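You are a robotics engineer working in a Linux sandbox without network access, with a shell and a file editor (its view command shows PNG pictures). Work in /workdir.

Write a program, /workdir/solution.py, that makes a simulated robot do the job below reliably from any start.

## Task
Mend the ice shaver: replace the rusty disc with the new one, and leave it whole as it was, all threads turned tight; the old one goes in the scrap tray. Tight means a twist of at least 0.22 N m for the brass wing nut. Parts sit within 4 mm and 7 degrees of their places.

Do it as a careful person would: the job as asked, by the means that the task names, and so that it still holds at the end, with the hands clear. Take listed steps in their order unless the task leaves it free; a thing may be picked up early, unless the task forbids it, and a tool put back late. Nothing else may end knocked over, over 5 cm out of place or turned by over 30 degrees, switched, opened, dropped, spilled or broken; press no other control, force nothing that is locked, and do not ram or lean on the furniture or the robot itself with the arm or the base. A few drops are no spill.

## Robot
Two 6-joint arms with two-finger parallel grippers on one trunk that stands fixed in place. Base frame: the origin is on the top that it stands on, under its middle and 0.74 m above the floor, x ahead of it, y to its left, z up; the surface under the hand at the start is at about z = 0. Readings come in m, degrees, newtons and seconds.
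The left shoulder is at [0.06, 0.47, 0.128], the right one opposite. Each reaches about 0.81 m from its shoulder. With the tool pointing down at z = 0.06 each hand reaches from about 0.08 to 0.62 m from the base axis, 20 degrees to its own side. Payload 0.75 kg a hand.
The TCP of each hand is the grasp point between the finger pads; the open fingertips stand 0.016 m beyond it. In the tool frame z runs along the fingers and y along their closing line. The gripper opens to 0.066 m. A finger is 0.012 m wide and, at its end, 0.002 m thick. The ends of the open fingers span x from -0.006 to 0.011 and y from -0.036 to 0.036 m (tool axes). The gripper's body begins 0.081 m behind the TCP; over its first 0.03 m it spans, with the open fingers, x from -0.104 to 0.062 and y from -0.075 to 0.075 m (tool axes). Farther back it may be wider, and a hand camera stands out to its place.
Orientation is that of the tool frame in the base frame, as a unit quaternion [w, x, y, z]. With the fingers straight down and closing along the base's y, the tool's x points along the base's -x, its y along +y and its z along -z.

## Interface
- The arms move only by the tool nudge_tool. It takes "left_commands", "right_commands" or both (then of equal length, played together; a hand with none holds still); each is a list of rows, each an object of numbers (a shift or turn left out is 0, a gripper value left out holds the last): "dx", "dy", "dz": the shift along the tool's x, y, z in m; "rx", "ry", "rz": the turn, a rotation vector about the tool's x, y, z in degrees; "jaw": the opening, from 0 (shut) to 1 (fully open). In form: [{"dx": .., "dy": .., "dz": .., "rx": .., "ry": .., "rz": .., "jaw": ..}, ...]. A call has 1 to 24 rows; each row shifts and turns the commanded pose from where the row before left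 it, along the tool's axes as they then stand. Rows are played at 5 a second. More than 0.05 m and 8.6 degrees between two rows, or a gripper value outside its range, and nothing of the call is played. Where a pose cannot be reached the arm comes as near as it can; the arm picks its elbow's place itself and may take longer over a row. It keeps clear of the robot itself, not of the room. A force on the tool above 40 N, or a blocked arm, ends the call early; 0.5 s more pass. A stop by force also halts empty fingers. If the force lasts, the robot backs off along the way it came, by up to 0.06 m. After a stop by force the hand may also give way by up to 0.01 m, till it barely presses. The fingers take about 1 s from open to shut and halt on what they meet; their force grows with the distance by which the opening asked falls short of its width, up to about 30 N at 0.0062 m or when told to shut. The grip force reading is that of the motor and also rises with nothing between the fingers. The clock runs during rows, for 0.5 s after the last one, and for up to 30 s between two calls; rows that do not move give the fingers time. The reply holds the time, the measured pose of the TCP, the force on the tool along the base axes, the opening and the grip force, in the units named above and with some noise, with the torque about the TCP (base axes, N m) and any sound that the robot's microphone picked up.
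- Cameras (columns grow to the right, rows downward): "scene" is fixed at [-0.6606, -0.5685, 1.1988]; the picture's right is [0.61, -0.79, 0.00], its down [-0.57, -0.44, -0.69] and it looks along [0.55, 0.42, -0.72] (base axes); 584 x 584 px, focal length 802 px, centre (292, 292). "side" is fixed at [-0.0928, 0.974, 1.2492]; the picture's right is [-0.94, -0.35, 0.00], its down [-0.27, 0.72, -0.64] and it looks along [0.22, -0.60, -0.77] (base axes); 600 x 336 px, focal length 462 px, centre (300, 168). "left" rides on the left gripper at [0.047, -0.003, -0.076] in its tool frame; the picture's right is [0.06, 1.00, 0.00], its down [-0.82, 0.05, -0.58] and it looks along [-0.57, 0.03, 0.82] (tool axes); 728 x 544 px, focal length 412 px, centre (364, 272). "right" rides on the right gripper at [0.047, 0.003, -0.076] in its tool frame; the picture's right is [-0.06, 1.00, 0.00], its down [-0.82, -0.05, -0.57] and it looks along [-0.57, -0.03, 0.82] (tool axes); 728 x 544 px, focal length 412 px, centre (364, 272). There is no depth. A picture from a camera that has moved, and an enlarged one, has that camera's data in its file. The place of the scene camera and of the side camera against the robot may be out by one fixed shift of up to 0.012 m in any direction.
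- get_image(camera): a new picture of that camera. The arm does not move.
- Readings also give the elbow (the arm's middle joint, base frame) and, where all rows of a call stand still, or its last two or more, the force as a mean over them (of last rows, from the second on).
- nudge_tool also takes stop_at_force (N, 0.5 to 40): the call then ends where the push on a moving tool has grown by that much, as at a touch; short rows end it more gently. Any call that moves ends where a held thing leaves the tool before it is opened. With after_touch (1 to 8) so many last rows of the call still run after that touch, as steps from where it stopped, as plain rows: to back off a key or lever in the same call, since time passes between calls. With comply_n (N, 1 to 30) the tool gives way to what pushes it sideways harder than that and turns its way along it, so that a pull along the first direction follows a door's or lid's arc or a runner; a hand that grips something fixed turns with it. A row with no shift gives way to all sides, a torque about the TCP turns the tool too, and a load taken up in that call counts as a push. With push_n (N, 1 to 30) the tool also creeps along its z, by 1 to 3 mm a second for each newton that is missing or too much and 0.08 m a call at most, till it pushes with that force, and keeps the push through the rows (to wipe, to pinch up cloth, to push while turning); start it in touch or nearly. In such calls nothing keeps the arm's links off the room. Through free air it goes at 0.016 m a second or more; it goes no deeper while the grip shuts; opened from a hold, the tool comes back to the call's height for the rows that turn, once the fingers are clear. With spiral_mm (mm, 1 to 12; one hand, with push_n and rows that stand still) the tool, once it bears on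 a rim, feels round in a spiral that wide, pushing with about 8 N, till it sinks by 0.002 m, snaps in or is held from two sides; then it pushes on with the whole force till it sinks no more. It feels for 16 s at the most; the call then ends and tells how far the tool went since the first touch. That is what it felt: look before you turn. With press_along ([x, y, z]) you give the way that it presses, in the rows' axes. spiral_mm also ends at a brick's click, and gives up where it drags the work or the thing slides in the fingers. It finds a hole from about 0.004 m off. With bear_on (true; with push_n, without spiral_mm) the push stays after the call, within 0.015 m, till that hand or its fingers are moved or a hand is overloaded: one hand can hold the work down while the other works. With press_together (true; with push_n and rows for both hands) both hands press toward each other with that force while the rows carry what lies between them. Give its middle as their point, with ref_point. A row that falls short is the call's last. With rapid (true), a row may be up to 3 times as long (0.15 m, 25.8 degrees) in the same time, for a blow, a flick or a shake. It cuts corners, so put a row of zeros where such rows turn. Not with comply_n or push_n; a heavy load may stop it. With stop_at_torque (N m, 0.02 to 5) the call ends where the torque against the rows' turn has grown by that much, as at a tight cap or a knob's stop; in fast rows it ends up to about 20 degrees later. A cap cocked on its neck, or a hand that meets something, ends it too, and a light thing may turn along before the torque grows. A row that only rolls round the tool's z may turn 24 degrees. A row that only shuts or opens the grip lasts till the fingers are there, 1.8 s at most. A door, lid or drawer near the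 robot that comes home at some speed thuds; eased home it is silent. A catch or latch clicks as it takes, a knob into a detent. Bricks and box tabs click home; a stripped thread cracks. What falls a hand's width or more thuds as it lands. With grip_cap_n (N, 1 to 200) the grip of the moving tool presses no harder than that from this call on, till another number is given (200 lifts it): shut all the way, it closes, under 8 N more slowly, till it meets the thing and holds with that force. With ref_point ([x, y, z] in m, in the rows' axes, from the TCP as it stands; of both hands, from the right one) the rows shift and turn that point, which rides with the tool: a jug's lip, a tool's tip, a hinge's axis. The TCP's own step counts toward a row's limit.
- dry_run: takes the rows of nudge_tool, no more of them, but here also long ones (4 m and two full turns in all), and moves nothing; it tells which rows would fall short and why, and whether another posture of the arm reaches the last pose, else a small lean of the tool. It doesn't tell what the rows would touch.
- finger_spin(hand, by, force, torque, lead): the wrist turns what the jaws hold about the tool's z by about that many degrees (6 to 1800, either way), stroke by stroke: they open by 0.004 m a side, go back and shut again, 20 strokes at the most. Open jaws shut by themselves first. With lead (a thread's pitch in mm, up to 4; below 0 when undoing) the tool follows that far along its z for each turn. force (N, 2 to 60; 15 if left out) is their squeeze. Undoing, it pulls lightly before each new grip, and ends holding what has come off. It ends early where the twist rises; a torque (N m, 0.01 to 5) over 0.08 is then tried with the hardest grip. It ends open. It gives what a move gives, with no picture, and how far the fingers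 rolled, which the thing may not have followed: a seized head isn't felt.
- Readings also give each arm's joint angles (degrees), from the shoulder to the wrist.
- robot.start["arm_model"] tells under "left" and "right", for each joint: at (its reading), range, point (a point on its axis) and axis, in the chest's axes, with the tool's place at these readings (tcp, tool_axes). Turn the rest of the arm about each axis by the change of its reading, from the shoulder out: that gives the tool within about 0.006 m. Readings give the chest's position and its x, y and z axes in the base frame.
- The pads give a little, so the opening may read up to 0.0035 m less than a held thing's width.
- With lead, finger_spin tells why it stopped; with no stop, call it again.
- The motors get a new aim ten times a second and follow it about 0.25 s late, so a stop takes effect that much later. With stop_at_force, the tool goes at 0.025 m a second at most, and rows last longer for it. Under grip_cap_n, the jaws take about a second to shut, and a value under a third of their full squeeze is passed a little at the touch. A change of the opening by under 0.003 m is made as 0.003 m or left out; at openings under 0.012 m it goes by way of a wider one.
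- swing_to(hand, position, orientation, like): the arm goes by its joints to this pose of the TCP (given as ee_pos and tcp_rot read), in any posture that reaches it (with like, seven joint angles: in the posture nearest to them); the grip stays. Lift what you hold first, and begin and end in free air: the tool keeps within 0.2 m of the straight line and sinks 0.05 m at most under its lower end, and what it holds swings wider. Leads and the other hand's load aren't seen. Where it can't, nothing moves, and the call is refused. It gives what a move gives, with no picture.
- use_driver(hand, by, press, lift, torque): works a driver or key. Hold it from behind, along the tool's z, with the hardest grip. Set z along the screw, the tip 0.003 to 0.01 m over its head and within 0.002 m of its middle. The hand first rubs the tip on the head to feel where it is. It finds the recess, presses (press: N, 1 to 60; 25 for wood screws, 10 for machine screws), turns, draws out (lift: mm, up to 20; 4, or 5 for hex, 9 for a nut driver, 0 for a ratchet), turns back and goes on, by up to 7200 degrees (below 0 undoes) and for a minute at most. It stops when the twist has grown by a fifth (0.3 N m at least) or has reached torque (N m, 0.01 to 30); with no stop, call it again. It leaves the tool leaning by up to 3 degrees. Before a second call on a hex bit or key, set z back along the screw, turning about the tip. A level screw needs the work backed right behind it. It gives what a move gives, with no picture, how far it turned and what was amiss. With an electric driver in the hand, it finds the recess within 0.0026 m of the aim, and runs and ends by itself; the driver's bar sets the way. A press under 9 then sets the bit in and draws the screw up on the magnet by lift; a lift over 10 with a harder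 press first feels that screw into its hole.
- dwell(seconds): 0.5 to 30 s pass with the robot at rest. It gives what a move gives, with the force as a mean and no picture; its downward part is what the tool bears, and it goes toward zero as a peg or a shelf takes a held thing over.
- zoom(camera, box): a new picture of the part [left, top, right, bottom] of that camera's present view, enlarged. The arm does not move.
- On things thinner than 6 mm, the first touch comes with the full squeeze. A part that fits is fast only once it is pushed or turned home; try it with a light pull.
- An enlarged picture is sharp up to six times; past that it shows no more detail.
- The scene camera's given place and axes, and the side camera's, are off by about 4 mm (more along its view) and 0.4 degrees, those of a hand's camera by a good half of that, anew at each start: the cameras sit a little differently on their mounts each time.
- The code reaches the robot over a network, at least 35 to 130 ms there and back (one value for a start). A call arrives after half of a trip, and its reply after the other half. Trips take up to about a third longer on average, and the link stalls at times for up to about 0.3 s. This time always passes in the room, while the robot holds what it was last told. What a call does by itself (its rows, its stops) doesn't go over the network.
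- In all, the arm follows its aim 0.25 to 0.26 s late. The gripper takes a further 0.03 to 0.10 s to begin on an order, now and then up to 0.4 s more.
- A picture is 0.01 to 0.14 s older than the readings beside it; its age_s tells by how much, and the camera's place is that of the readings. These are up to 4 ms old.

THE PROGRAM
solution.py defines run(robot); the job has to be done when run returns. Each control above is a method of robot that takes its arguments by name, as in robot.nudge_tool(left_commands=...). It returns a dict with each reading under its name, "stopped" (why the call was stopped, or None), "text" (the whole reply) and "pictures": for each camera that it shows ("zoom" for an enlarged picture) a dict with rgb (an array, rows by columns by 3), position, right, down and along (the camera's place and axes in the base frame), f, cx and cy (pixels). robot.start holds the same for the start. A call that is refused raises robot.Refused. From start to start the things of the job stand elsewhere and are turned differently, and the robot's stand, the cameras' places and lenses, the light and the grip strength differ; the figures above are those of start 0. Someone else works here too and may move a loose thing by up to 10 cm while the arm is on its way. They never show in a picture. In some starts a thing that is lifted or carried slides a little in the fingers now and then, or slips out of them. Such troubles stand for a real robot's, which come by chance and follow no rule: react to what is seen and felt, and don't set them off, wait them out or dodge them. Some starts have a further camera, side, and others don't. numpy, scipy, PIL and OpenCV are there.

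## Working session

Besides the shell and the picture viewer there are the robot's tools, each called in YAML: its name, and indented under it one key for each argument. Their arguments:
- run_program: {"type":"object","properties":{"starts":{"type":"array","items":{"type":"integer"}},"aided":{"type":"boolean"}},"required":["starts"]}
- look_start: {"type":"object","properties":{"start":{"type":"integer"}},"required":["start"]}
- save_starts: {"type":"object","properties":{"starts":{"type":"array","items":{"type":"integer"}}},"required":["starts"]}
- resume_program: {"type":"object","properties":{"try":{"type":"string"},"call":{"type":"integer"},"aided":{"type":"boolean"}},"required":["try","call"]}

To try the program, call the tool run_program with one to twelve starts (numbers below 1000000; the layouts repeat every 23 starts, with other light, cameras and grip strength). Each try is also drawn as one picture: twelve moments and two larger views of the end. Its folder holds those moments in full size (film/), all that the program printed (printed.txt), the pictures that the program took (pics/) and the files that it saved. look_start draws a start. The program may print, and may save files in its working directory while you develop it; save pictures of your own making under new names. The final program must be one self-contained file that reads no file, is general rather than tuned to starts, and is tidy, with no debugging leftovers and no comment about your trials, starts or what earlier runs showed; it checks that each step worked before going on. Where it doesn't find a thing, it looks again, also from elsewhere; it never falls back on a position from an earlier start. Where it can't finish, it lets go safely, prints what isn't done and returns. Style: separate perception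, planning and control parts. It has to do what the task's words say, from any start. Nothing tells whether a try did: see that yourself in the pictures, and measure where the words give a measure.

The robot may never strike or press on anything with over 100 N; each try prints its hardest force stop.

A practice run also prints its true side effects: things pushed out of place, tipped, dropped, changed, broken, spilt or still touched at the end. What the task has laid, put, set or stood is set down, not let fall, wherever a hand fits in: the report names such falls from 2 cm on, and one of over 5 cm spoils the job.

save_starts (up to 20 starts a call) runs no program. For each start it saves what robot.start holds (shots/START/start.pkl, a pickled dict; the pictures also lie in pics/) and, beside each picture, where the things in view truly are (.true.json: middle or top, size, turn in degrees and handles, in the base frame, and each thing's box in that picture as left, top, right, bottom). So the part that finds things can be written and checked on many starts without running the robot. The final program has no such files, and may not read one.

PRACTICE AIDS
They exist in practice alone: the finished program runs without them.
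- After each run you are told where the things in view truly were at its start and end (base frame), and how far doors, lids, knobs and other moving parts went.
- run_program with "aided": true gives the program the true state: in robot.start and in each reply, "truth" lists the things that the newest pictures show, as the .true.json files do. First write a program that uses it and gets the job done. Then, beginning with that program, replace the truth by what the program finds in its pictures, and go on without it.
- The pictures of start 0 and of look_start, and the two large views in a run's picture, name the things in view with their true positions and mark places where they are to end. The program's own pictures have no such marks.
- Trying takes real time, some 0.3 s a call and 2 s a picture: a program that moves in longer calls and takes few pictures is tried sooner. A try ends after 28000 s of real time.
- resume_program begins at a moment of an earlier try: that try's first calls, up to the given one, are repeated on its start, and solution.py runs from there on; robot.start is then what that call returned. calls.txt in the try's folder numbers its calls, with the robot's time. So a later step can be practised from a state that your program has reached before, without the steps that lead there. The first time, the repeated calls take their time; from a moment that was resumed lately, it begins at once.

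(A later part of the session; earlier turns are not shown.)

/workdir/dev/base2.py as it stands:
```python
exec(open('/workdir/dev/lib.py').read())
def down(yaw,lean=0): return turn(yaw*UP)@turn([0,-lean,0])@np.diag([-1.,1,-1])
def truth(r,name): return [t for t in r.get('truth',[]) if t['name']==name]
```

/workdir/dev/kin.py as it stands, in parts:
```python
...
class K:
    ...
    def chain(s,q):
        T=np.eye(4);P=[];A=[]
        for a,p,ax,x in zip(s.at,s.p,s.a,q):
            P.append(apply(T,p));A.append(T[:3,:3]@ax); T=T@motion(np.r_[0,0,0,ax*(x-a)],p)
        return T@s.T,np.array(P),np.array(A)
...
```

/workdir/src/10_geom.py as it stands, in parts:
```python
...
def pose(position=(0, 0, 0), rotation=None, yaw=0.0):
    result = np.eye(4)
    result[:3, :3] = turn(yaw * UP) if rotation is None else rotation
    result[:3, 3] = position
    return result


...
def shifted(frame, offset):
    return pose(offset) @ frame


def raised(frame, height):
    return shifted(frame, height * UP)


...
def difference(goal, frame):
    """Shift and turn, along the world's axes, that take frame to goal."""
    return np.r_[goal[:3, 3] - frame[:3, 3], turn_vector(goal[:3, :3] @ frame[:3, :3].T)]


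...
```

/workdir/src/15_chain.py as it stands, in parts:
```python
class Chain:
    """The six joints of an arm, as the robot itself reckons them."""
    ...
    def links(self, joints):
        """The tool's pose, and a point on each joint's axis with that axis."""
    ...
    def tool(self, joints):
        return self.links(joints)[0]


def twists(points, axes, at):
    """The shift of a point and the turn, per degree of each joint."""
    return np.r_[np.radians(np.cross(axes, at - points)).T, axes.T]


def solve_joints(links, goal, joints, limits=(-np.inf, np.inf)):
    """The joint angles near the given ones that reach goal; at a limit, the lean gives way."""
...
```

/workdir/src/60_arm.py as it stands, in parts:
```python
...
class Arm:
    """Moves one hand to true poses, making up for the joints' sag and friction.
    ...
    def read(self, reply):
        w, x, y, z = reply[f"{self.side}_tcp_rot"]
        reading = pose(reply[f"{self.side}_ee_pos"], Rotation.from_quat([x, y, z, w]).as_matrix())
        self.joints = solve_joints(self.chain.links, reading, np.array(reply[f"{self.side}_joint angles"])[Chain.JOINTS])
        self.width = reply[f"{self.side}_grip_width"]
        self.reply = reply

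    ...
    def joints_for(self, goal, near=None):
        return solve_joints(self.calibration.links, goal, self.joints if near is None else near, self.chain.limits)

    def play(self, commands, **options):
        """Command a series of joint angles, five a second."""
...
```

```bash
cd /workdir && python3 -c "
import pickle,numpy as np
np.set_printoptions(precision=2,suppress=True,linewidth=170,floatmode='fixed',sign=' ')
for s in (3,):
    q2,sg,log=pickle.load(open(f'runs/008_start{s}/log.pkl','rb'))
    for c,q,f,m,t in log[1:]: print('%5.2f'%((c-q2)[0]),(q-q2)*sg,(c-q)*sg,np.array(f),np.array(m))
"
```

```text
 0.00 [ 0.53 -0.17  0.29 -0.68  0.18  0.43] [-0.53  0.17 -0.29  0.68 -0.18 -0.43] [ 1.00 -1.70  5.20] [ 0.15  0.20  0.00]
 0.00 [ 0.51 -0.09  0.16 -0.68 -0.03  0.41] [-0.51  0.09 -0.16  0.68  0.03 -0.41] [ 0.40 -1.10  4.30] [ 0.22  0.18 -0.02]
 0.12 [ 0.49  0.00  0.17 -0.63  0.00  0.44] [-0.36  0.12 -0.05  0.75  0.12 -0.31] [ 0.50 -0.20  4.10] [ 0.16  0.21 -0.05]
 0.25 [ 0.52  0.26  0.14 -0.36 -0.06  0.45] [-0.27 -0.01  0.11  0.61  0.31 -0.20] [-2.60  3.30  0.20] [-0.14 -0.19 -0.02]
 0.38 [ 0.52  0.26  0.14 -0.36 -0.06  0.45] [-0.14  0.11  0.24  0.73  0.43 -0.07] [-2.40  3.20  0.40] [-0.11 -0.18  0.00]
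 0.50 [ 0.54  0.32  0.19 -0.30  0.04  0.46] [-0.04  0.18  0.31  0.80  0.46  0.04] [ 0.70  2.00  2.70] [ 0.07 -0.05 -0.02]
 0.62 [ 0.55  0.62  0.27 -0.01  0.32  0.45] [ 0.07  0.01  0.36  0.64  0.30  0.17] [-3.50  4.80 -1.80] [-0.19 -0.19 -0.04]
 0.75 [ 0.78  0.61  0.26 -0.01  0.32  0.68] [-0.03  0.14  0.49  0.76  0.43  0.07] [-1.30  3.10  0.50] [-0.04 -0.13 -0.06]
 0.88 [ 0.79  0.92  0.26  0.34  0.60  0.91] [ 0.09 -0.04  0.62  0.54  0.27 -0.04] [-5.30 10.30 -4.80] [-0.16 -0.16 -0.04]
 1.00 [ 0.89  1.00  0.39  0.40  0.76  1.11] [ 0.11  0.00  0.61  0.60  0.24 -0.11] [-3.30  6.00 -2.40] [-0.12 -0.15 -0.02]
 1.12 [ 0.99  0.91  0.32  0.44  0.62  1.37] [ 0.13  0.22  0.81  0.68  0.51 -0.24] [-3.40  5.90 -3.00] [-0.12 -0.15  0.00]
 1.25 [ 1.16  1.10  0.54  0.52  1.00  1.53] [ 0.09  0.15  0.71  0.73  0.25 -0.28] [-4.40  9.00 -4.10] [-0.19 -0.20 -0.02]
 1.38 [ 1.34  1.19  0.67  0.65  1.23  1.70] [ 0.03  0.19  0.71  0.73  0.15 -0.33] [-4.90 10.00 -5.20] [-0.18 -0.16 -0.03]
 1.50 [ 1.48  1.33  0.68  0.71  1.21  1.83] [ 0.02  0.17  0.82  0.79  0.29 -0.33] [-5.00  8.40 -3.70] [ 0.04 -0.07 -0.03]
 1.50 [ 1.47  1.35  0.73  0.71  1.23  1.83] [ 0.03  0.15  0.77  0.79  0.27 -0.33] [-4.30  8.70 -3.50] [ 0.02 -0.14 -0.01]
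 1.38 [ 1.51  1.30  0.69  0.65  1.14  1.87] [-0.13  0.07  0.68  0.72  0.23 -0.49] [-3.50  4.80 -3.30] [-0.06 -0.14 -0.05]
 1.25 [ 1.50  1.32  0.74  0.65  1.17  1.86] [-0.25 -0.07  0.51  0.60  0.08 -0.61] [-2.10  1.90 -1.60] [ 0.01 -0.10  0.04]
 1.12 [ 1.27  1.31  0.74  0.64  1.18  1.63] [-0.15 -0.19  0.38  0.48 -0.06 -0.51] [-1.90  2.50 -0.60] [ 0.04 -0.01 -0.01]
 1.00 [ 1.10  1.28  0.70  0.64  1.18  1.46] [-0.10 -0.28  0.30  0.36 -0.18 -0.46] [-3.30  4.00 -2.90] [-0.21 -0.11  0.01]
 0.88 [ 1.10  1.38  0.80  0.56  0.82  1.47] [-0.23 -0.51  0.07  0.31  0.05 -0.59] [ 2.30 -4.50  1.60] [ 0.20  0.19  0.02]
 0.75 [ 0.97  1.39  0.80  0.56  0.81  1.33] [-0.22 -0.64 -0.05  0.19 -0.06 -0.58] [ 1.00 -3.40  2.00] [ 0.17  0.22  0.01]
 0.62 [ 0.85  1.40  0.88 -0.07  0.71  1.11] [-0.23 -0.78 -0.25  0.70 -0.08 -0.49] [ 3.30 -5.20  3.50] [ 0.17  0.19 -0.02]
 0.50 [ 0.86  1.33  0.59 -0.07  0.50  1.12] [-0.36 -0.83 -0.09  0.57  0.00 -0.62] [ 4.20 -8.90  3.00] [ 0.17  0.19  0.05]
 0.38 [ 0.70  1.36  0.47 -0.12  0.50  0.97] [-0.33 -0.98 -0.09  0.49 -0.13 -0.59] [ 5.10 -9.20  2.30] [ 0.18  0.18 -0.02]
 0.25 [ 0.56  1.29  0.24 -0.28  0.31  0.74] [-0.31 -1.04  0.01  0.53 -0.06 -0.49] [  6.00 -10.70   2.80] [ 0.10  0.19  0.03]
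 0.12 [ 0.35  1.29  0.22 -0.29  0.29  0.54] [-0.23 -1.16 -0.10  0.41 -0.16 -0.41] [ 3.20 -7.40  0.70] [-0.05  0.07 -0.01]
 0.00 [ 0.35  1.16  0.13 -0.61 -0.03  0.56] [-0.35 -1.16 -0.13  0.61  0.03 -0.56] [  6.90 -11.80   3.80] [ 0.17  0.24  0.00]
-0.12 [ 0.34  1.14  0.14 -0.61  0.01  0.55] [-0.47 -1.27 -0.27  0.49 -0.13 -0.68] [  5.20 -11.40   3.00] [ 0.12  0.17  0.02]
-0.25 [ 0.08  1.16  0.18 -0.62  0.03  0.30] [-0.33 -1.41 -0.43  0.37 -0.28 -0.55] [ 5.10 -8.90  1.90] [ 0.08  0.11  0.02]
-0.38 [-0.01  0.89 -0.06 -0.95 -0.29  0.24] [-0.37 -1.27 -0.32  0.57 -0.09 -0.61] [  6.60 -11.70   3.10] [ 0.15  0.24  0.06]
-0.50 [-0.13  0.68 -0.19 -1.00 -0.31  0.12] [-0.37 -1.18 -0.31  0.50 -0.19 -0.62] [  6.30 -12.80   2.90] [ 0.05  0.16  0.01]
-0.62 [-0.25  0.69 -0.23 -1.00 -0.37  0.00] [-0.38 -1.32 -0.39  0.38 -0.26 -0.63] [ 5.00 -8.60  2.20] [-0.01  0.12  0.01]
-0.75 [-0.39  0.45 -0.45 -1.27 -0.58 -0.11] [-0.36 -1.20 -0.30  0.52 -0.17 -0.64] [  6.70 -11.60   4.10] [ 0.17  0.19 -0.01]
-0.88 [-0.41  0.43 -0.57 -1.27 -0.69 -0.13] [-0.47 -1.30 -0.30  0.40 -0.19 -0.75] [  6.00 -10.60   2.60] [ 0.10  0.13  0.06]
-1.00 [-0.73  0.33 -0.65 -1.33 -0.78 -0.35] [-0.27 -1.33 -0.35  0.33 -0.22 -0.65] [  5.80 -10.20   2.00] [ 0.09  0.14  0.03]
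-1.12 [-0.74 -0.02 -0.99 -1.65 -1.13 -0.83] [-0.38 -1.11 -0.13  0.53  0.00 -0.30] [ 5.70 -9.50  2.20] [ 0.07  0.11  0.01]
-1.25 [-0.87 -0.06 -1.01 -1.65 -1.10 -0.96] [-0.38 -1.19 -0.24  0.40 -0.15 -0.29] [ 4.90 -8.10  0.80] [-0.15 -0.02  0.02]
-1.38 [-1.01 -0.01 -1.01 -1.65 -1.15 -1.10] [-0.36 -1.37 -0.37  0.28 -0.22 -0.28] [ 5.70 -8.20  0.40] [-0.17  0.01  0.01]
-1.50 [-1.12 -0.47 -1.45 -1.87 -1.54 -1.18] [-0.38 -1.03 -0.05  0.37  0.04 -0.32] [  6.80 -11.50   3.00] [ 0.17  0.19  0.02]
-1.50 [-1.13 -0.49 -1.47 -1.87 -1.55 -1.18] [-0.37 -1.01 -0.03  0.37  0.05 -0.32] [  5.90 -10.10   3.60] [ 0.16  0.16  0.05]
-1.38 [-1.12 -0.52 -1.51 -1.87 -1.55 -1.18] [-0.25 -0.86  0.13  0.50  0.18 -0.20] [ 4.90 -8.20  1.70] [ 0.04  0.09  0.02]
-1.25 [-1.10 -0.50 -1.47 -1.92 -1.37 -1.06] [-0.15 -0.75  0.22  0.67  0.12 -0.19] [ 0.90 -1.90 -2.10] [-0.18 -0.15 -0.02]
-1.12 [-0.98 -0.55 -1.51 -1.92 -1.36 -1.04] [-0.15 -0.58  0.38  0.79  0.24 -0.09] [ 1.00 -0.30 -2.40] [-0.20 -0.15  0.00]
-1.00 [-0.71 -0.56 -1.46 -1.92 -1.30 -0.77] [-0.29 -0.44  0.46  0.92  0.30 -0.23] [-0.30  2.70 -3.60] [-0.18 -0.16 -0.01]
-0.88 [-0.73 -0.49 -1.41 -1.61 -1.22 -0.41] [-0.15 -0.39  0.53  0.73  0.34 -0.47] [-1.50  2.90 -2.20] [-0.03 -0.07 -0.01]
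-0.75 [-0.51 -0.51 -1.37 -1.56 -1.06 -0.25] [-0.24 -0.24  0.62  0.81  0.31 -0.50] [-1.80  5.20 -3.90] [-0.24 -0.07 -0.05]
-0.62 [-0.42 -0.52 -1.03 -1.54 -0.44 -0.03] [-0.20 -0.10  0.40  0.92 -0.19 -0.60] [-4.80  9.10 -3.90] [-0.17 -0.18 -0.02]
-0.50 [-0.22 -0.53 -1.01 -1.44 -0.47  0.01] [-0.28  0.03  0.51  0.94 -0.03 -0.51] [-3.50  6.80 -3.70] [-0.11 -0.16 -0.02]
-0.38 [-0.24 -0.49 -0.93 -0.93 -0.44  0.10] [-0.13  0.12  0.55  0.55  0.06 -0.47] [-3.40  5.60 -4.20] [-0.20 -0.21  0.01]
-0.25 [-0.22 -0.49 -0.92 -0.93 -0.44  0.12] [-0.03  0.24  0.67  0.68  0.19 -0.37] [-5.30  7.60 -4.20] [-0.19 -0.23 -0.01]
-0.12 [-0.20 -0.51 -0.99 -0.77 -0.45  0.12] [ 0.08  0.38  0.87  0.65  0.33 -0.25] [-3.70  8.60 -3.70] [-0.13 -0.18 -0.03]
 0.00 [ 0.07 -0.16 -0.79 -0.86 -0.29  0.30] [-0.07  0.16  0.79  0.86  0.29 -0.30] [-4.80  9.10 -4.20] [-0.19 -0.20 -0.02]
 0.12 [ 0.14  0.19 -0.42 -0.63  0.14  0.35] [-0.02 -0.06  0.55  0.76 -0.01 -0.23] [-4.90  8.60 -4.80] [-0.16 -0.17 -0.02]
 0.25 [ 0.33  0.31 -0.18 -0.63  0.27  0.48] [-0.08 -0.06  0.43  0.88 -0.02 -0.23] [-4.70  8.50 -4.40] [-0.08 -0.18 -0.04]
 0.38 [ 0.55  0.33 -0.21 -0.63  0.22  0.70] [-0.18  0.05  0.58  1.00  0.16 -0.33] [-5.90  9.30 -4.10] [-0.10 -0.16  0.02]
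 0.50 [ 0.64  0.55  0.03 -0.51  0.43  0.78] [-0.14 -0.05  0.47  1.01  0.07 -0.28] [-5.10  8.40 -5.20] [-0.14 -0.18 -0.01]
 0.62 [ 0.65  0.66  0.18  0.06  0.55  0.74] [-0.02 -0.03  0.44  0.56  0.08 -0.11] [-3.70  5.90 -2.30] [-0.11 -0.16 -0.02]
 0.75 [ 0.68  0.68  0.18  0.06  0.52  0.77] [ 0.07  0.07  0.57  0.69  0.23 -0.02] [-4.10  9.10 -4.70] [-0.17 -0.22  0.00]
 0.88 [ 0.71  0.93  0.29  0.08  0.64  0.80] [ 0.16 -0.05  0.59  0.80  0.23  0.07] [-4.50  9.50 -5.10] [-0.18 -0.23  0.01]
 1.00 [ 0.99  0.90  0.25  0.13  0.48  1.07] [ 0.01  0.10  0.75  0.87  0.52 -0.07] [-4.10  8.50 -5.60] [-0.19 -0.19 -0.03]
 1.12 [ 1.03  1.05  0.45  0.20  0.89  1.11] [ 0.09  0.08  0.67  0.92  0.24  0.01] [-5.50 10.00 -4.20] [-0.17 -0.17  0.00]
 1.25 [ 1.28  1.07  0.41  0.21  0.81  1.36] [-0.03  0.18  0.84  1.04  0.44 -0.11] [-3.20  7.10 -1.30] [ 0.03 -0.05 -0.01]
 1.38 [ 1.40  1.43  0.86  0.29  1.26  1.63] [-0.03 -0.05  0.52  1.08  0.12 -0.26] [-3.60  9.10 -3.70] [-0.10 -0.18  0.03]
 1.50 [ 1.52  1.41  0.85  0.81  1.23  1.71] [-0.02  0.09  0.65  0.69  0.27 -0.21] [-4.80  7.00 -1.90] [ 0.04 -0.08  0.02]
 0.00 [ 0.28  1.43  0.56 -0.44  0.44  0.57] [-0.28 -1.43 -0.56  0.44 -0.44 -0.57] [  6.60 -11.90   3.50] [ 0.25  0.14 -0.02]
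 0.00 [ 0.26  1.42  0.55 -0.44  0.43  0.55] [-0.26 -1.42 -0.55  0.44 -0.43 -0.55] [  6.90 -11.00   3.90] [ 0.19  0.23  0.01]
 0.00 [ 0.26  1.39  0.51 -0.44  0.43  0.55] [-0.26 -1.39 -0.51  0.44 -0.43 -0.55] [  6.30 -11.60   3.70] [ 0.13  0.17  0.04]
 0.00 [ 0.25  1.38  0.49 -0.44  0.42  0.55] [-0.25 -1.38 -0.49  0.44 -0.42 -0.55] [  6.70 -10.70   2.20] [ 0.14  0.19  0.03]
 0.00 [ 0.25  1.36  0.47 -0.44  0.42  0.54] [-0.25 -1.36 -0.47  0.44 -0.42 -0.54] [ 5.60 -9.40  2.10] [ 0.16  0.17  0.07]
 1.50 [ 1.70  1.34  0.67  0.55  1.13  1.75] [-0.20  0.16  0.83  0.95  0.37 -0.25] [-4.20  7.40 -4.60] [-0.17 -0.20 -0.01]
 1.50 [ 1.69  1.31  0.65  0.66  1.09  1.89] [-0.19  0.19  0.85  0.84  0.41 -0.39] [-4.20  8.00 -3.90] [-0.19 -0.20 -0.03]
 1.50 [ 1.71  1.30  0.63  0.66  1.08  1.92] [-0.21  0.20  0.87  0.84  0.42 -0.42] [-4.70  9.70 -4.50] [-0.22 -0.18 -0.02]
 1.50 [ 1.72  1.64  0.96  0.74  1.42  1.91] [-0.22 -0.14  0.54  0.76  0.08 -0.41] [-5.10  9.40 -5.50] [-0.16 -0.20 -0.01]
 1.50 [ 1.71  1.66  1.03  0.74  1.47  1.91] [-0.21 -0.16  0.47  0.76  0.03 -0.41] [-4.50  9.30 -4.10] [-0.14 -0.19  0.04]
 1.50 [ 1.70  1.57  0.93  0.77  1.31  1.89] [-0.20 -0.07  0.57  0.73  0.19 -0.39] [-4.50  8.30 -4.10] [-0.12 -0.16 -0.01]
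-1.50 [-1.19 -0.25 -1.37 -1.92 -1.53 -0.88] [-0.31 -1.25 -0.13  0.42  0.03 -0.62] [ 6.40 -9.90  3.40] [ 0.10  0.17  0.03]
-1.50 [-1.20 -0.39 -1.66 -1.98 -1.78 -0.98] [-0.30 -1.11  0.16  0.48  0.28 -0.52] [  5.00 -10.40   2.30] [ 0.13  0.20  0.05]
-1.50 [-1.19 -0.41 -1.69 -1.98 -1.78 -0.98] [-0.31 -1.09  0.19  0.48  0.28 -0.52] [ 5.70 -9.70  3.10] [ 0.13  0.22  0.08]
-1.50 [-1.20 -0.43 -1.73 -1.98 -1.81 -0.98] [-0.30 -1.07  0.23  0.48  0.31 -0.52] [  6.40 -10.00   2.70] [ 0.16  0.21  0.04]
-1.50 [-1.21 -0.44 -1.75 -1.98 -1.81 -0.99] [-0.29 -1.06  0.25  0.48  0.31 -0.51] [ 5.30 -9.80  2.70] [ 0.11  0.16  0.03]
 1.50 [ 1.39  1.25  0.26  0.76  0.96  1.42] [ 0.11  0.25  1.24  0.74  0.54  0.08] [-5.30  8.50 -5.50] [-0.14 -0.19 -0.01]
 1.20 [ 1.37  1.27  0.34  0.92  1.06  1.55] [-0.17 -0.07  0.86  0.28  0.14 -0.35] [-3.70  5.50 -4.20] [-0.18 -0.07 -0.01]
 1.20 [ 1.37  1.29  0.38  0.92  1.08  1.54] [-0.17 -0.09  0.82  0.28  0.12 -0.34] [-2.90  4.70 -2.90] [-0.15 -0.06  0.03]
 1.20 [ 1.35  1.30  0.41  0.92  1.10  1.53] [-0.15 -0.10  0.79  0.28  0.10 -0.33] [-2.90  4.70 -3.20] [-0.20 -0.07 -0.02]
 1.20 [ 1.35  1.32  0.45  0.92  1.11  1.53] [-0.15 -0.12  0.75  0.28  0.09 -0.33] [-3.20  5.00 -1.50] [-0.06 -0.02  0.02]
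 1.20 [ 1.33  1.31  0.47  0.92  1.15  1.51] [-0.13 -0.11  0.73  0.28  0.05 -0.31] [-2.80  4.30 -1.70] [-0.03  0.00  0.03]
```

```bash
cd /workdir && cat > /tmp/t.py <<'E'
exec(open('/workdir/dev/lib.py').read())
np.set_printoptions(precision=2,suppress=True,linewidth=190,floatmode='fixed',sign=' ')
s=4
st=pickle.load(open(f'shots/{s}/start.pkl','rb'))
ch=Chain(st['arm_model']['left'],np.array(st['chest position']))
q2,sg,log=pickle.load(open(f'runs/008_start{s}/log.pkl','rb'))
T0=ch.tool(q2)
for c,q,f,m,t in log[1:]:
    T,P,A=ch.links(q); J=np.r_[np.cross(A,T[:3,3]-P).T,A.T]
    tau=-J.T@np.r_[f,m]
    print('%5.2f'%((c-q2)[0]),(q-q2)*sg,(c-q)*sg,tau*sg,(T-ch.tool(c))[:3,3]*1000)
E
python3 /tmp/t.py
```

```text
 0.00 [ 0.49 -0.19  0.26 -0.47  0.32  0.27] [-0.49  0.19 -0.26  0.47 -0.32 -0.27] [ 0.06  1.41 -1.14 -0.00 -0.24  0.02] [-1.50 -0.50  2.60]
 0.00 [ 0.45 -0.15  0.21 -0.47  0.24  0.23] [-0.45  0.15 -0.21  0.47 -0.24 -0.23] [-0.40  1.22 -1.25 -0.28 -0.03  0.02] [-1.20 -0.50  2.10]
 0.12 [ 0.44 -0.17  0.16 -0.47  0.19  0.22] [-0.32  0.29 -0.03  0.60 -0.07 -0.10] [-0.13  1.09 -1.35 -0.16  0.11 -0.02] [-0.24  0.42  2.06]
 0.25 [ 0.52 -0.14  0.17 -0.31  0.23  0.44] [-0.27  0.39  0.08  0.56  0.02 -0.19] [ 0.21  1.13 -0.81  0.22 -0.32 -0.01] [-0.17  0.73  2.12]
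 0.38 [ 0.47  0.26  0.17 -0.23  0.43  0.23] [-0.09  0.11  0.20  0.60 -0.06  0.14] [ 0.27 -0.14  1.83  0.11 -0.98  0.02] [ 0.70  1.74 -0.32]
 0.50 [ 0.51  0.42  0.25 -0.11  0.56  0.41] [-0.01  0.08  0.25  0.61 -0.06  0.09] [ 0.41 -0.16  2.43  0.31 -1.37  0.02] [ 1.18  2.15 -0.76]
 0.62 [ 0.57  0.41  0.19 -0.01  0.44  0.47] [ 0.05  0.21  0.44  0.64  0.18  0.15] [ 0.16 -0.35  2.66  0.19 -1.44  0.02] [ 1.55  2.46 -0.91]
 0.75 [ 0.73  0.41  0.15 -0.01  0.40  0.63] [ 0.02  0.34  0.60  0.76  0.35  0.12] [ 0.05 -0.51  2.72  0.15 -1.45  0.07] [ 1.63  2.76 -0.95]
 0.88 [ 0.76  0.66  0.38  0.16  0.68  0.65] [ 0.11  0.22  0.50  0.71  0.19  0.23] [ 0.06 -0.61  2.84  0.14 -1.45  0.01] [ 2.01  2.96 -1.19]
 1.00 [ 0.89  0.84  0.55  0.44  0.91  0.70] [ 0.11  0.16  0.45  0.56  0.09  0.30] [ 0.30 -0.53  2.78  0.28 -1.42  0.02] [ 1.50  2.76 -1.34]
 1.12 [ 0.98  0.89  0.57  0.44  0.88  0.79] [ 0.14  0.23  0.55  0.69  0.24  0.34] [ 0.01 -0.45  2.71  0.12 -1.55  0.02] [ 2.08  3.05 -1.38]
 1.25 [ 1.12  1.08  0.66  0.72  1.03  1.07] [ 0.13  0.17  0.59  0.53  0.22  0.18] [ 0.07 -0.65  2.85  0.17 -1.39  0.04] [ 1.48  2.84 -1.93]
 1.38 [ 1.12  1.16  0.75  0.87  1.07  1.05] [ 0.26  0.22  0.63  0.50  0.30  0.33] [ 0.02 -0.27  2.29  0.12 -1.34  0.00] [ 2.17  3.13 -1.87]
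 1.50 [ 1.40  1.36  0.90  1.00  1.22  1.32] [ 0.10  0.14  0.60  0.50  0.28  0.18] [-0.32 -0.58  2.61 -0.08 -1.25 -0.02] [ 1.36  2.52 -2.22]
 1.50 [ 1.42  1.37  0.91  1.00  1.22  1.34] [ 0.08  0.13  0.59  0.50  0.28  0.16] [-0.08 -0.45  2.53  0.09 -1.23 -0.02] [ 1.26  2.42 -2.22]
 1.38 [ 1.43  1.43  1.01  0.90  1.31  1.36] [-0.06 -0.06  0.36  0.48  0.06  0.01] [-0.07 -0.91  2.98 -0.04 -1.44  0.01] [ 0.57  1.63 -2.27]
 1.25 [ 1.42  1.46  1.06  0.90  1.34  1.35] [-0.17 -0.21  0.19  0.35 -0.09 -0.10] [-0.02 -0.24  1.27 -0.10 -0.69 -0.02] [-0.32  0.74 -2.33]
 1.12 [ 1.23  1.35  0.94  0.93  1.18  1.15] [-0.10 -0.22  0.18  0.19 -0.05 -0.03] [-0.40 -0.57  2.42 -0.31 -1.24 -0.03] [-0.32  0.55 -2.38]
 1.00 [ 1.21  1.36  0.95  0.76  0.87  1.14] [-0.21 -0.36  0.05  0.24  0.13 -0.14] [-0.22  0.55 -1.93 -0.22  0.82  0.01] [-0.10 -0.84 -2.64]
 0.88 [ 0.98  1.43  1.01  0.71  1.03  0.92] [-0.11 -0.55 -0.14  0.16 -0.15 -0.05] [-0.31 -0.31 -0.53 -0.28  0.58 -0.01] [ 0.21 -0.64 -2.89]
 0.75 [ 0.73  1.44  1.02  0.71  1.03  0.67] [ 0.02 -0.69 -0.27  0.04 -0.28  0.08] [-0.06  0.36 -1.06 -0.14  0.53 -0.01] [ 0.73 -0.64 -3.05]
 0.62 [ 0.73  1.27  0.38  0.39  0.47  0.70] [-0.11 -0.65  0.25  0.23  0.16 -0.07] [ 0.04 -0.01 -2.76 -0.08  1.74 -0.03] [ 0.25 -0.24 -5.51]
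 0.50 [ 0.62  1.31  0.42  0.45  0.58  0.58] [-0.12 -0.81  0.08  0.05 -0.08 -0.08] [-0.37 -0.48 -1.09 -0.34  0.96 -0.03] [-0.32 -0.65 -5.66]
 0.38 [ 0.50  1.40  0.40 -0.03  0.34  0.50] [-0.13 -1.02 -0.03  0.40  0.03 -0.13] [ 0.00 -0.43 -1.66 -0.09  1.54 -0.05] [ 1.20 -0.96 -6.52]
 0.25 [ 0.46  1.32  0.30  0.03  0.42  0.46] [-0.21 -1.07 -0.05  0.22 -0.17 -0.21] [-0.22 -0.70 -2.04 -0.21  2.09 -0.04] [-0.07 -1.07 -6.68]
 0.12 [ 0.42  1.09  0.21 -0.24  0.31  0.35] [-0.30 -0.97 -0.09  0.37 -0.19 -0.22] [-0.38  0.09 -3.20 -0.31  1.97 -0.02] [-0.14 -1.08 -5.84]
 0.00 [ 0.26  1.04  0.15 -0.25  0.30  0.18] [-0.26 -1.04 -0.15  0.25 -0.30 -0.18] [ 0.01 -0.37 -2.92 -0.07  2.04 -0.01] [-0.30 -1.10 -6.00]
-0.12 [ 0.31  0.87 -0.02 -0.62  0.12  0.21] [-0.43 -0.99 -0.11  0.49 -0.25 -0.33] [-0.18  0.22 -3.33 -0.18  1.97 -0.04] [-0.56 -1.22 -5.86]
-0.25 [ 0.28  0.75 -0.18 -0.57 -0.08  0.17] [-0.53 -1.00 -0.07  0.32 -0.17 -0.42] [-0.28  0.24 -3.20 -0.19  1.89  0.00] [-1.52 -1.94 -6.12]
-0.38 [ 0.08  0.71 -0.14 -0.83  0.01  0.05] [-0.45 -1.08 -0.24  0.46 -0.39 -0.43] [ 0.25 -0.58 -2.05  0.05  1.51 -0.02] [-0.68 -1.47 -5.78]
-0.50 [-0.16  0.52 -0.13 -0.79  0.06 -0.19] [-0.34 -1.02 -0.37  0.29 -0.56 -0.31] [-0.15 -0.11 -2.75 -0.17  1.83 -0.06] [-0.63 -1.30 -4.64]
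-0.62 [-0.24  0.28 -0.58 -0.96 -0.46 -0.24] [-0.39 -0.91 -0.05  0.34 -0.17 -0.38] [-0.13  0.11 -3.31 -0.11  2.01 -0.01] [-0.78 -1.33 -5.61]
-0.75 [-0.30  0.26 -0.60 -0.96 -0.46 -0.31] [-0.45 -1.01 -0.15  0.21 -0.29 -0.44] [-0.09 -0.26 -1.52 -0.13  1.10 -0.06] [-1.42 -1.86 -5.77]
-0.88 [-0.45  0.22 -0.59 -1.23 -0.67 -0.59] [-0.42 -1.10 -0.28  0.36 -0.21 -0.29] [-0.07 -0.08 -3.17 -0.08  2.02 -0.02] [-0.37 -2.30 -5.63]
-1.00 [-0.69  0.10 -0.70 -1.13 -0.72 -0.68] [-0.31 -1.10 -0.30  0.13 -0.28 -0.32] [-0.19 -0.09 -2.98 -0.18  1.94 -0.02] [-0.51 -2.14 -5.59]
-1.12 [-0.84 -0.15 -0.97 -1.40 -0.98 -0.86] [-0.28 -0.97 -0.16  0.27 -0.15 -0.26] [ 0.12  0.02 -3.16  0.02  1.96 -0.03] [-0.05 -1.58 -5.46]
-1.25 [-0.98 -0.18 -0.94 -1.50 -0.87 -0.94] [-0.27 -1.07 -0.31  0.25 -0.38 -0.31] [-0.46 -0.26 -2.96 -0.29  1.97 -0.02] [-0.08 -1.53 -5.32]
-1.38 [-0.95 -0.37 -1.21 -1.76 -1.19 -0.92] [-0.43 -1.01 -0.17  0.39 -0.18 -0.45] [-0.04  0.10 -3.23 -0.11  1.94 -0.08] [-0.51 -1.87 -5.59]
-1.50 [-1.15 -0.42 -1.23 -1.76 -1.17 -1.07] [-0.35 -1.08 -0.27  0.26 -0.33 -0.43] [-0.13 -0.13 -3.08 -0.09  2.00 -0.02] [-0.44 -1.82 -5.55]
-1.50 [-1.16 -0.43 -1.25 -1.76 -1.17 -1.08] [-0.34 -1.07 -0.25  0.26 -0.33 -0.42] [-0.26 -0.42 -2.90 -0.22  2.06 -0.06] [-0.44 -1.72 -5.55]
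-1.38 [-1.17 -0.45 -1.27 -1.76 -1.18 -1.09] [-0.21 -0.93 -0.11  0.39 -0.20 -0.29] [-0.12 -0.25 -2.38 -0.15  1.66 -0.05] [ 0.49 -0.77 -5.39]
-1.25 [-1.10 -0.51 -1.33 -1.72 -1.33 -1.02] [-0.15 -0.74  0.08  0.47  0.08 -0.23] [ 0.04 -0.28 -1.46 -0.03  0.95  0.01] [ 1.02 -0.43 -5.12]
-1.12 [-0.92 -0.56 -1.35 -1.72 -1.29 -0.85] [-0.20 -0.56  0.22  0.59  0.17 -0.28] [ 0.55 -0.04 -1.29  0.26  0.70 -0.01] [ 0.85  0.02 -4.76]
-1.00 [-0.91 -0.54 -1.27 -1.45 -1.00 -0.87] [-0.09 -0.46  0.27  0.45 -0.00 -0.13] [ 0.06 -0.47  0.41  0.15  0.07  0.03] [ 0.59  0.96 -4.39]
-0.88 [-0.78 -0.53 -1.24 -1.45 -0.97 -0.74] [-0.09 -0.35  0.37  0.58  0.10 -0.14] [ 0.24 -0.58  0.67  0.22  0.01  0.04] [ 0.83  1.30 -4.13]
-0.75 [-0.63 -0.53 -1.22 -1.45 -0.95 -0.59] [-0.12 -0.22  0.47  0.70  0.20 -0.16] [ 0.11 -0.54  0.82  0.10 -0.09  0.00] [ 0.98  1.64 -3.87]
-0.62 [-0.59 -0.48 -1.00 -1.30 -0.74 -0.62] [-0.04 -0.15  0.38  0.67  0.11 -0.00] [ 0.42 -0.74  2.59  0.31 -1.13  0.06] [ 1.32  1.87 -2.91]
-0.50 [-0.46 -0.56 -1.09 -1.25 -0.89 -0.50] [-0.04  0.06  0.59  0.75  0.39 -0.00] [ 0.08 -0.85  2.44  0.09 -1.03  0.02] [ 1.47  2.10 -2.64]
-0.38 [-0.44 -0.45 -0.91 -1.03 -0.42 -0.44] [ 0.06  0.07  0.53  0.65  0.04  0.07] [ 0.47 -0.93  3.23  0.32 -1.49  0.03] [ 1.22  3.13 -2.28]
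-0.25 [-0.03 -0.44 -0.82 -1.03 -0.33 -0.04] [-0.22  0.19  0.57  0.78  0.08 -0.21] [-0.11 -0.53  3.02  0.05 -1.54  0.04] [-0.02  2.56 -1.72]
-0.12 [ 0.01 -0.32 -0.61 -0.93 -0.30 -0.00] [-0.14  0.19  0.48  0.80  0.17 -0.12] [ 0.26 -0.51  2.67  0.22 -1.31  0.04] [ 0.84  2.28 -1.26]
 0.00 [ 0.04 -0.27 -0.63 -0.71 -0.22 -0.06] [-0.04  0.27  0.63  0.71  0.22  0.06] [ 0.33 -0.71  3.00  0.26 -1.45  0.02] [ 0.90  2.90 -1.50]
 0.12 [ 0.14 -0.24 -0.53 -0.71 -0.15  0.05] [-0.02  0.37  0.66  0.84  0.28  0.08] [ 0.23 -0.54  2.78  0.22 -1.39  0.06] [ 1.36  3.22 -1.04]
 0.25 [ 0.11  0.00 -0.40 -0.39  0.08  0.04] [ 0.14  0.25  0.65  0.64  0.17  0.21] [ 0.14 -0.80  2.91  0.17 -1.34  0.04] [ 1.53  3.53 -1.78]
 0.38 [ 0.43  0.03 -0.29 -0.39  0.16  0.21] [-0.06  0.35  0.67  0.76  0.21  0.17] [ 0.10 -0.16  2.26  0.17 -1.34  0.03] [ 0.80  3.14 -1.22]
 0.50 [ 0.57  0.36 -0.01 -0.27  0.31  0.43] [-0.07  0.14  0.51  0.77  0.19  0.07] [ 0.12 -0.21  2.34  0.15 -1.29 -0.00] [ 1.18  2.45 -1.76]
 0.62 [ 0.58  0.32 -0.05 -0.17  0.26  0.34] [ 0.04  0.31  0.67  0.80  0.36  0.29] [ 0.06 -0.32  2.10  0.17 -1.14  0.05] [ 1.75  3.06 -1.51]
 0.75 [ 0.67  0.49  0.12  0.10  0.50  0.56] [ 0.08  0.26  0.63  0.65  0.25  0.19] [ 0.16 -0.32  2.60  0.22 -1.39 -0.00] [ 1.43  3.06 -1.55]
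 0.88 [ 0.80  0.50  0.13  0.10  0.49  0.69] [ 0.07  0.37  0.75  0.77  0.39  0.18] [ 0.10 -0.50  2.61  0.13 -1.38  0.02] [ 1.71  3.36 -1.49]
 1.00 [ 0.92  0.70  0.28  0.38  0.68  0.79] [ 0.08  0.30  0.72  0.62  0.32  0.21] [ 0.15 -0.29  2.69  0.15 -1.49  0.02] [ 1.30  3.16 -1.84]
 1.12 [ 1.19  0.91  0.48  0.50  0.87  0.99] [-0.06  0.21  0.65  0.62  0.26  0.14] [-0.21 -0.29  2.72  0.02 -1.48  0.05] [ 0.58  2.55 -1.98]
 1.25 [ 1.22  0.97  0.55  0.56  0.98  1.02] [ 0.03  0.28  0.70  0.69  0.27  0.23] [ 0.16 -0.57  2.88  0.24 -1.47  0.06] [ 1.18  3.14 -1.83]
 1.38 [ 1.45  1.04  0.74  0.57  1.09  1.41] [-0.08  0.33  0.64  0.81  0.28 -0.03] [ 0.30 -0.86  2.84  0.27 -1.28  0.01] [ 1.07  2.83 -1.17]
 1.50 [ 1.47  1.15  0.72  0.94  1.14  1.40] [ 0.03  0.35  0.78  0.56  0.36  0.10] [-0.22 -0.74  3.07  0.02 -1.51  0.03] [ 0.76  3.02 -1.82]
 0.00 [ 0.33  1.06  0.24 -0.40  0.34  0.46] [-0.33 -1.06 -0.24  0.40 -0.34 -0.46] [ 0.04 -0.14 -3.15 -0.06  2.06  0.00] [-0.10 -1.30 -5.60]
 0.00 [ 0.40  0.99  0.18 -0.56  0.30  0.54] [-0.40 -0.99 -0.18  0.56 -0.30 -0.54] [-0.28  0.16 -3.36 -0.25  2.06 -0.04] [-0.10 -1.10 -5.50]
 0.00 [ 0.40  0.99  0.18 -0.56  0.30  0.54] [-0.40 -0.99 -0.18  0.56 -0.30 -0.54] [-0.15  0.01 -3.03 -0.13  1.90  0.00] [-0.10 -1.10 -5.50]
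 0.00 [ 0.39  0.98  0.16 -0.56  0.29  0.54] [-0.39 -0.98 -0.16  0.56 -0.29 -0.54] [ 0.02  0.08 -2.58 -0.06  1.54 -0.04] [-0.10 -1.00 -5.50]
 0.00 [ 0.38  0.96  0.14 -0.56  0.29  0.53] [-0.38 -0.96 -0.14  0.56 -0.29 -0.53] [-0.23 -0.37 -2.49 -0.18  1.77 -0.04] [-0.10 -0.90 -5.50]
 1.50 [ 1.37  1.34  1.01  0.84  1.31  1.30] [ 0.13  0.16  0.49  0.66  0.19  0.20] [ 0.18 -0.57  2.96  0.22 -1.52  0.01] [ 2.06  2.82 -1.52]
 1.50 [ 1.38  1.36  1.08  0.94  1.29  1.40] [ 0.12  0.14  0.42  0.56  0.21  0.10] [-0.16 -0.99  3.25  0.03 -1.51  0.01] [ 1.86  2.32 -1.32]
 1.50 [ 1.38  1.38  1.12  0.94  1.32  1.41] [ 0.12  0.12  0.38  0.56  0.18  0.09] [ 0.20 -0.50  2.71  0.24 -1.41  0.01] [ 1.86  2.22 -1.22]
 1.50 [ 1.39  1.39  1.14  0.94  1.32  1.42] [ 0.11  0.11  0.36  0.56  0.18  0.08] [ 0.34 -0.32  2.68  0.29 -1.52 -0.01] [ 1.86  2.12 -1.22]
 1.50 [ 1.39  1.39  1.15  0.94  1.34  1.42] [ 0.11  0.11  0.35  0.56  0.16  0.08] [-0.03 -0.61  2.53  0.14 -1.22  0.04] [ 1.86  2.12 -1.12]
 1.50 [ 1.40  1.41  1.19  0.94  1.36  1.43] [ 0.10  0.09  0.31  0.56  0.14  0.07] [ 0.16 -0.29  2.19  0.20 -1.20  0.00] [ 1.86  2.02 -1.02]
-1.50 [-1.15 -0.46 -1.10 -1.76 -1.00 -0.72] [-0.35 -1.04 -0.40  0.26 -0.50 -0.78] [-0.31 -0.05 -3.09 -0.22  1.97 -0.02] [-0.54 -1.72 -4.65]
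-1.50 [-1.21 -0.42 -1.12 -1.71 -0.95 -0.95] [-0.29 -1.08 -0.38  0.21 -0.55 -0.55] [ 0.06 -0.37 -2.59 -0.02  1.78 -0.05] [-0.44 -1.42 -4.95]
-1.50 [-1.15 -0.41 -1.11 -1.81 -0.90 -0.88] [-0.35 -1.09 -0.39  0.31 -0.60 -0.62] [-0.07  0.13 -3.22 -0.07  1.97 -0.02] [-0.54 -1.32 -4.95]
-1.50 [-1.19 -0.53 -1.25 -1.76 -1.08 -0.91] [-0.31 -0.97 -0.25  0.26 -0.42 -0.59] [ 0.01  0.07 -2.69 -0.05  1.64 -0.05] [-0.54 -1.22 -4.95]
-1.50 [-1.19 -0.53 -1.24 -1.76 -1.06 -0.91] [-0.31 -0.97 -0.26  0.26 -0.44 -0.59] [-0.07 -0.33 -2.54 -0.04  1.77  0.02] [-0.54 -1.22 -4.85]
 1.50 [ 1.41  1.37  0.56  0.84  0.82  1.34] [ 0.09  0.13  0.94  0.66  0.68  0.16] [-0.16 -0.56  2.66  0.06 -1.35  0.00] [ 1.76  2.72 -4.12]
 1.20 [ 1.41  1.37  0.57  0.84  0.84  1.44] [-0.21 -0.17  0.63  0.36  0.36 -0.24] [ 0.06 -0.21  0.99 -0.08 -0.48 -0.03] [-0.62  0.83 -4.39]
 1.20 [ 1.40  1.38  0.60  0.84  0.86  1.43] [-0.20 -0.18  0.60  0.36  0.34 -0.23] [-0.27 -0.11  0.64 -0.22 -0.31 -0.03] [-0.52  0.83 -4.29]
 1.20 [ 1.40  1.38  0.60  0.84  0.86  1.43] [-0.20 -0.18  0.60  0.36  0.34 -0.23] [-0.09  0.09  0.73 -0.16 -0.50 -0.03] [-0.52  0.83 -4.29]
 1.20 [ 1.39  1.39  0.61  0.84  0.86  1.41] [-0.19 -0.19  0.59  0.36  0.34 -0.21] [-0.54 -0.22  1.19 -0.35 -0.64 -0.02] [-0.42  0.83 -4.29]
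 1.20 [ 1.39  1.41  0.63  0.84  0.87  1.42] [-0.19 -0.21  0.57  0.36  0.33 -0.22] [-0.33 -0.35  0.99 -0.28 -0.43 -0.03] [-0.42  0.73 -4.29]
```

```bash
cd /workdir && tail -22 runs/008_start3/calls.txt | cut -c1-260; cat > /tmp/t.py <<'E'
exec(open('/workdir/dev/lib.py').read())
np.set_printoptions(precision=2,suppress=True,linewidth=190,floatmode='fixed',sign=' ')
s=3
st=pickle.load(open(f'shots/{s}/start.pkl','rb'))
ch=Chain(st['arm_model']['left'],np.array(st['chest position']))
q2,sg,log=pickle.load(open(f'runs/008_start{s}/log.pkl','rb'))
for c,q,f,m,t in log[-23:]:
    print('%5.2f'%((c-q2)[0]),(q-q2)*sg,difference(ch.tool(q),ch.tool(c))*[1000,1000,1000,1,1,1],t)
print(q2, ch.tool(q2))
E
python3 /tmp/t.py
```

```text
66 53.7 s nudge_tool
67 54.5 s nudge_tool
68 55.2 s nudge_tool
69 56.0 s nudge_tool
70 56.8 s nudge_tool
71 57.5 s nudge_tool
72 58.3 s nudge_tool
73 59.1 s nudge_tool
74 59.9 s nudge_tool
75 60.6 s nudge_tool
76 61.5 s nudge_tool
77 62.2 s nudge_tool
78 63.0 s nudge_tool
79 63.8 s nudge_tool
80 64.5 s nudge_tool
81 65.3 s nudge_tool
82 66.0 s nudge_tool
83 66.8 s nudge_tool
84 67.5 s nudge_tool
85 68.3 s nudge_tool
86 69.0 s nudge_tool
87 69.8 s nudge_tool
 1.50 [ 1.52  1.41  0.85  0.81  1.23  1.71] [ 1.16  2.62 -2.82  0.60 -0.46  0.13] 53.0
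 0.00 [ 0.28  1.43  0.56 -0.44  0.44  0.57] [ 1.00 -2.20 -6.40  1.35  0.28  0.25] 53.7
 0.00 [ 0.26  1.42  0.55 -0.44  0.43  0.55] [ 1.10 -2.10 -6.40  1.35  0.28  0.25] 54.5
 0.00 [ 0.26  1.39  0.51 -0.44  0.43  0.55] [ 1.00 -2.00 -6.40  1.35  0.28  0.25] 55.2
 0.00 [ 0.25  1.38  0.49 -0.44  0.42  0.55] [ 1.00 -1.90 -6.40  1.35  0.28  0.25] 56.0
 0.00 [ 0.25  1.36  0.47 -0.44  0.42  0.54] [ 1.00 -1.80 -6.40  1.35  0.28  0.25] 56.8
 1.50 [ 1.70  1.34  0.67  0.55  1.13  1.75] [ 0.66  2.92 -3.32  0.74 -0.68 -0.03] 57.5
 1.50 [ 1.69  1.31  0.65  0.66  1.09  1.89] [ 0.46  2.72 -3.22  0.64 -0.62  0.13] 58.3
 1.50 [ 1.71  1.30  0.63  0.66  1.08  1.92] [ 0.26  2.72 -3.22  0.64 -0.62  0.13] 59.1
 1.50 [ 1.72  1.64  0.96  0.74  1.42  1.91] [ 0.26  2.12 -3.72  0.91 -0.38  0.13] 59.9
 1.50 [ 1.71  1.66  1.03  0.74  1.47  1.91] [ 0.36  2.02 -3.52  0.91 -0.38  0.13] 60.6
 1.50 [ 1.70  1.57  0.93  0.77  1.31  1.89] [ 0.36  1.92 -3.42  0.75 -0.42  0.13] 61.5
-1.50 [-1.19 -0.25 -1.37 -1.92 -1.53 -0.88] [ 0.67 -2.13 -7.35  1.13  0.22  0.26] 62.2
-1.50 [-1.20 -0.39 -1.66 -1.98 -1.78 -0.98] [ 0.67 -1.63 -7.95  1.07  0.13  0.16] 63.0
-1.50 [-1.19 -0.41 -1.69 -1.98 -1.78 -0.98] [ 0.57 -1.53 -7.95  1.07  0.13  0.16] 63.8
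-1.50 [-1.20 -0.43 -1.73 -1.98 -1.81 -0.98] [ 0.57 -1.43 -8.05  1.07  0.13  0.16] 64.5
-1.50 [-1.21 -0.44 -1.75 -1.98 -1.81 -0.99] [ 0.57 -1.33 -8.05  1.07  0.13  0.16] 65.3
 1.50 [ 1.39  1.25  0.26  0.76  0.96  1.42] [ 1.26  4.52 -4.82  0.75 -0.42 -0.02] 66.0
 1.20 [ 1.37  1.27  0.34  0.92  1.06  1.55] [-1.53  2.43 -4.89  0.83  0.14  0.15] 66.8
 1.20 [ 1.37  1.29  0.38  0.92  1.08  1.54] [-1.43  2.33 -4.79  0.83  0.14  0.15] 67.5
 1.20 [ 1.35  1.30  0.41  0.92  1.10  1.53] [-1.33  2.33 -4.69  0.83  0.14  0.15] 68.3
 1.20 [ 1.35  1.32  0.45  0.92  1.11  1.53] [-1.23  2.23 -4.69  0.83  0.14  0.15] 69.0
 1.20 [ 1.33  1.31  0.47  0.92  1.15  1.51] [-1.13  2.33 -4.49  0.83  0.14  0.15] 69.8
[59.27  2.63 92.20  0.00 85.21 -0.77] [[-0.50  0.87  0.00  0.25]
 [ 0.87  0.50 -0.00  0.15]
 [-0.00  0.00 -1.00  0.20]
 [ 0.00  0.00  0.00  1.00]]
```

```bash
cd /workdir && python3 - <<'E'
s=open('src/60_arm.py').read()
a=s.index("        self.joints = solve_joints(self.chain.links, reading")
b=s.index("        self.width =")
s=s[:a]+'''        joints = np.array(reply[f"{self.side}_joint angles"])[Chain.JOINTS]
        tool, points, axes = self.chain.links(joints)
        weights = np.repeat([1 / MM, 1], 3)
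        matrix = weights[:, None] * twists(points, axes, tool[:3, 3])
        self.joints = joints + np.linalg.solve(matrix.T @ matrix + np.eye(6), matrix.T @ (weights * difference(reading, tool)))
'''+s[b:]
open('src/60_arm.py','w').write(s)
E
cat > solution.py <<'E'
exec(open('/workdir/dev/base2.py').read())
np.set_printoptions(precision=2,suppress=True,linewidth=190,floatmode='fixed',sign=' ')
def run(robot):
    a=Arm(robot,'left',np.eye(4),0.03)
    rng=np.random.default_rng(0)
    q1=a.joints_for(pose([0.25,0.2,0.3],down(-65)))
    a.play(list(np.linspace(a.joints,q1,14)[1:]))
    G0=pose([0.27,0.13,0.2],down(-60))
    q2=a.joints_for(G0)
    a.play(list(np.linspace(q1,q2,10)[1:]))
    band=np.array([0.18,0.6,0.38,0.16,0.25,0.2]); mid=np.zeros(6)
    E=lambda G:difference(G,a.tool)*[1000,1000,1000,1,1,1]
    for method in 'ACD':
      print(method)
      for k in range(6):
        G=shifted(G0,rng.uniform(-.01,.01,3)); qg=a.joints_for(G)
        a.play([a.joints_for(raised(G,0.02))+mid]*2)
        s=np.sign(qg-a.joints)
        a.play(list(np.linspace(a.joints,qg,4)[1:]+mid+s*band))
        print(' first',E(G),a.aimed_joints-a.joints)
        for it in range(6):
            if method=='A':
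                mid=a.aimed_joints-a.joints-s*band
                d=qg-a.joints; s=np.sign(d)*(np.abs(d)>0.04)
                a.play([qg+mid+s*band])
            if method=='C':
                if it: mid=a.aimed_joints-a.joints
                rows=[qg+mid+band*amp*sg for amp,sg in zip(np.linspace(2.2,0.8,10),np.tile([1,-1],5))]
                a.play(rows+[qg+mid])
            if method=='D':
                if it: mid=a.aimed_joints-a.joints
                rows=[qg+mid+band*amp*sg for amp,sg in zip(np.linspace(1.7,0.8,6),np.tile([1,-1],3)) for _ in range(2)]
                a.play(rows+[qg+mid])
            print('   ',E(G),qg-a.joints,a.reply['left_force'])
E
```

```text
(no output)
```

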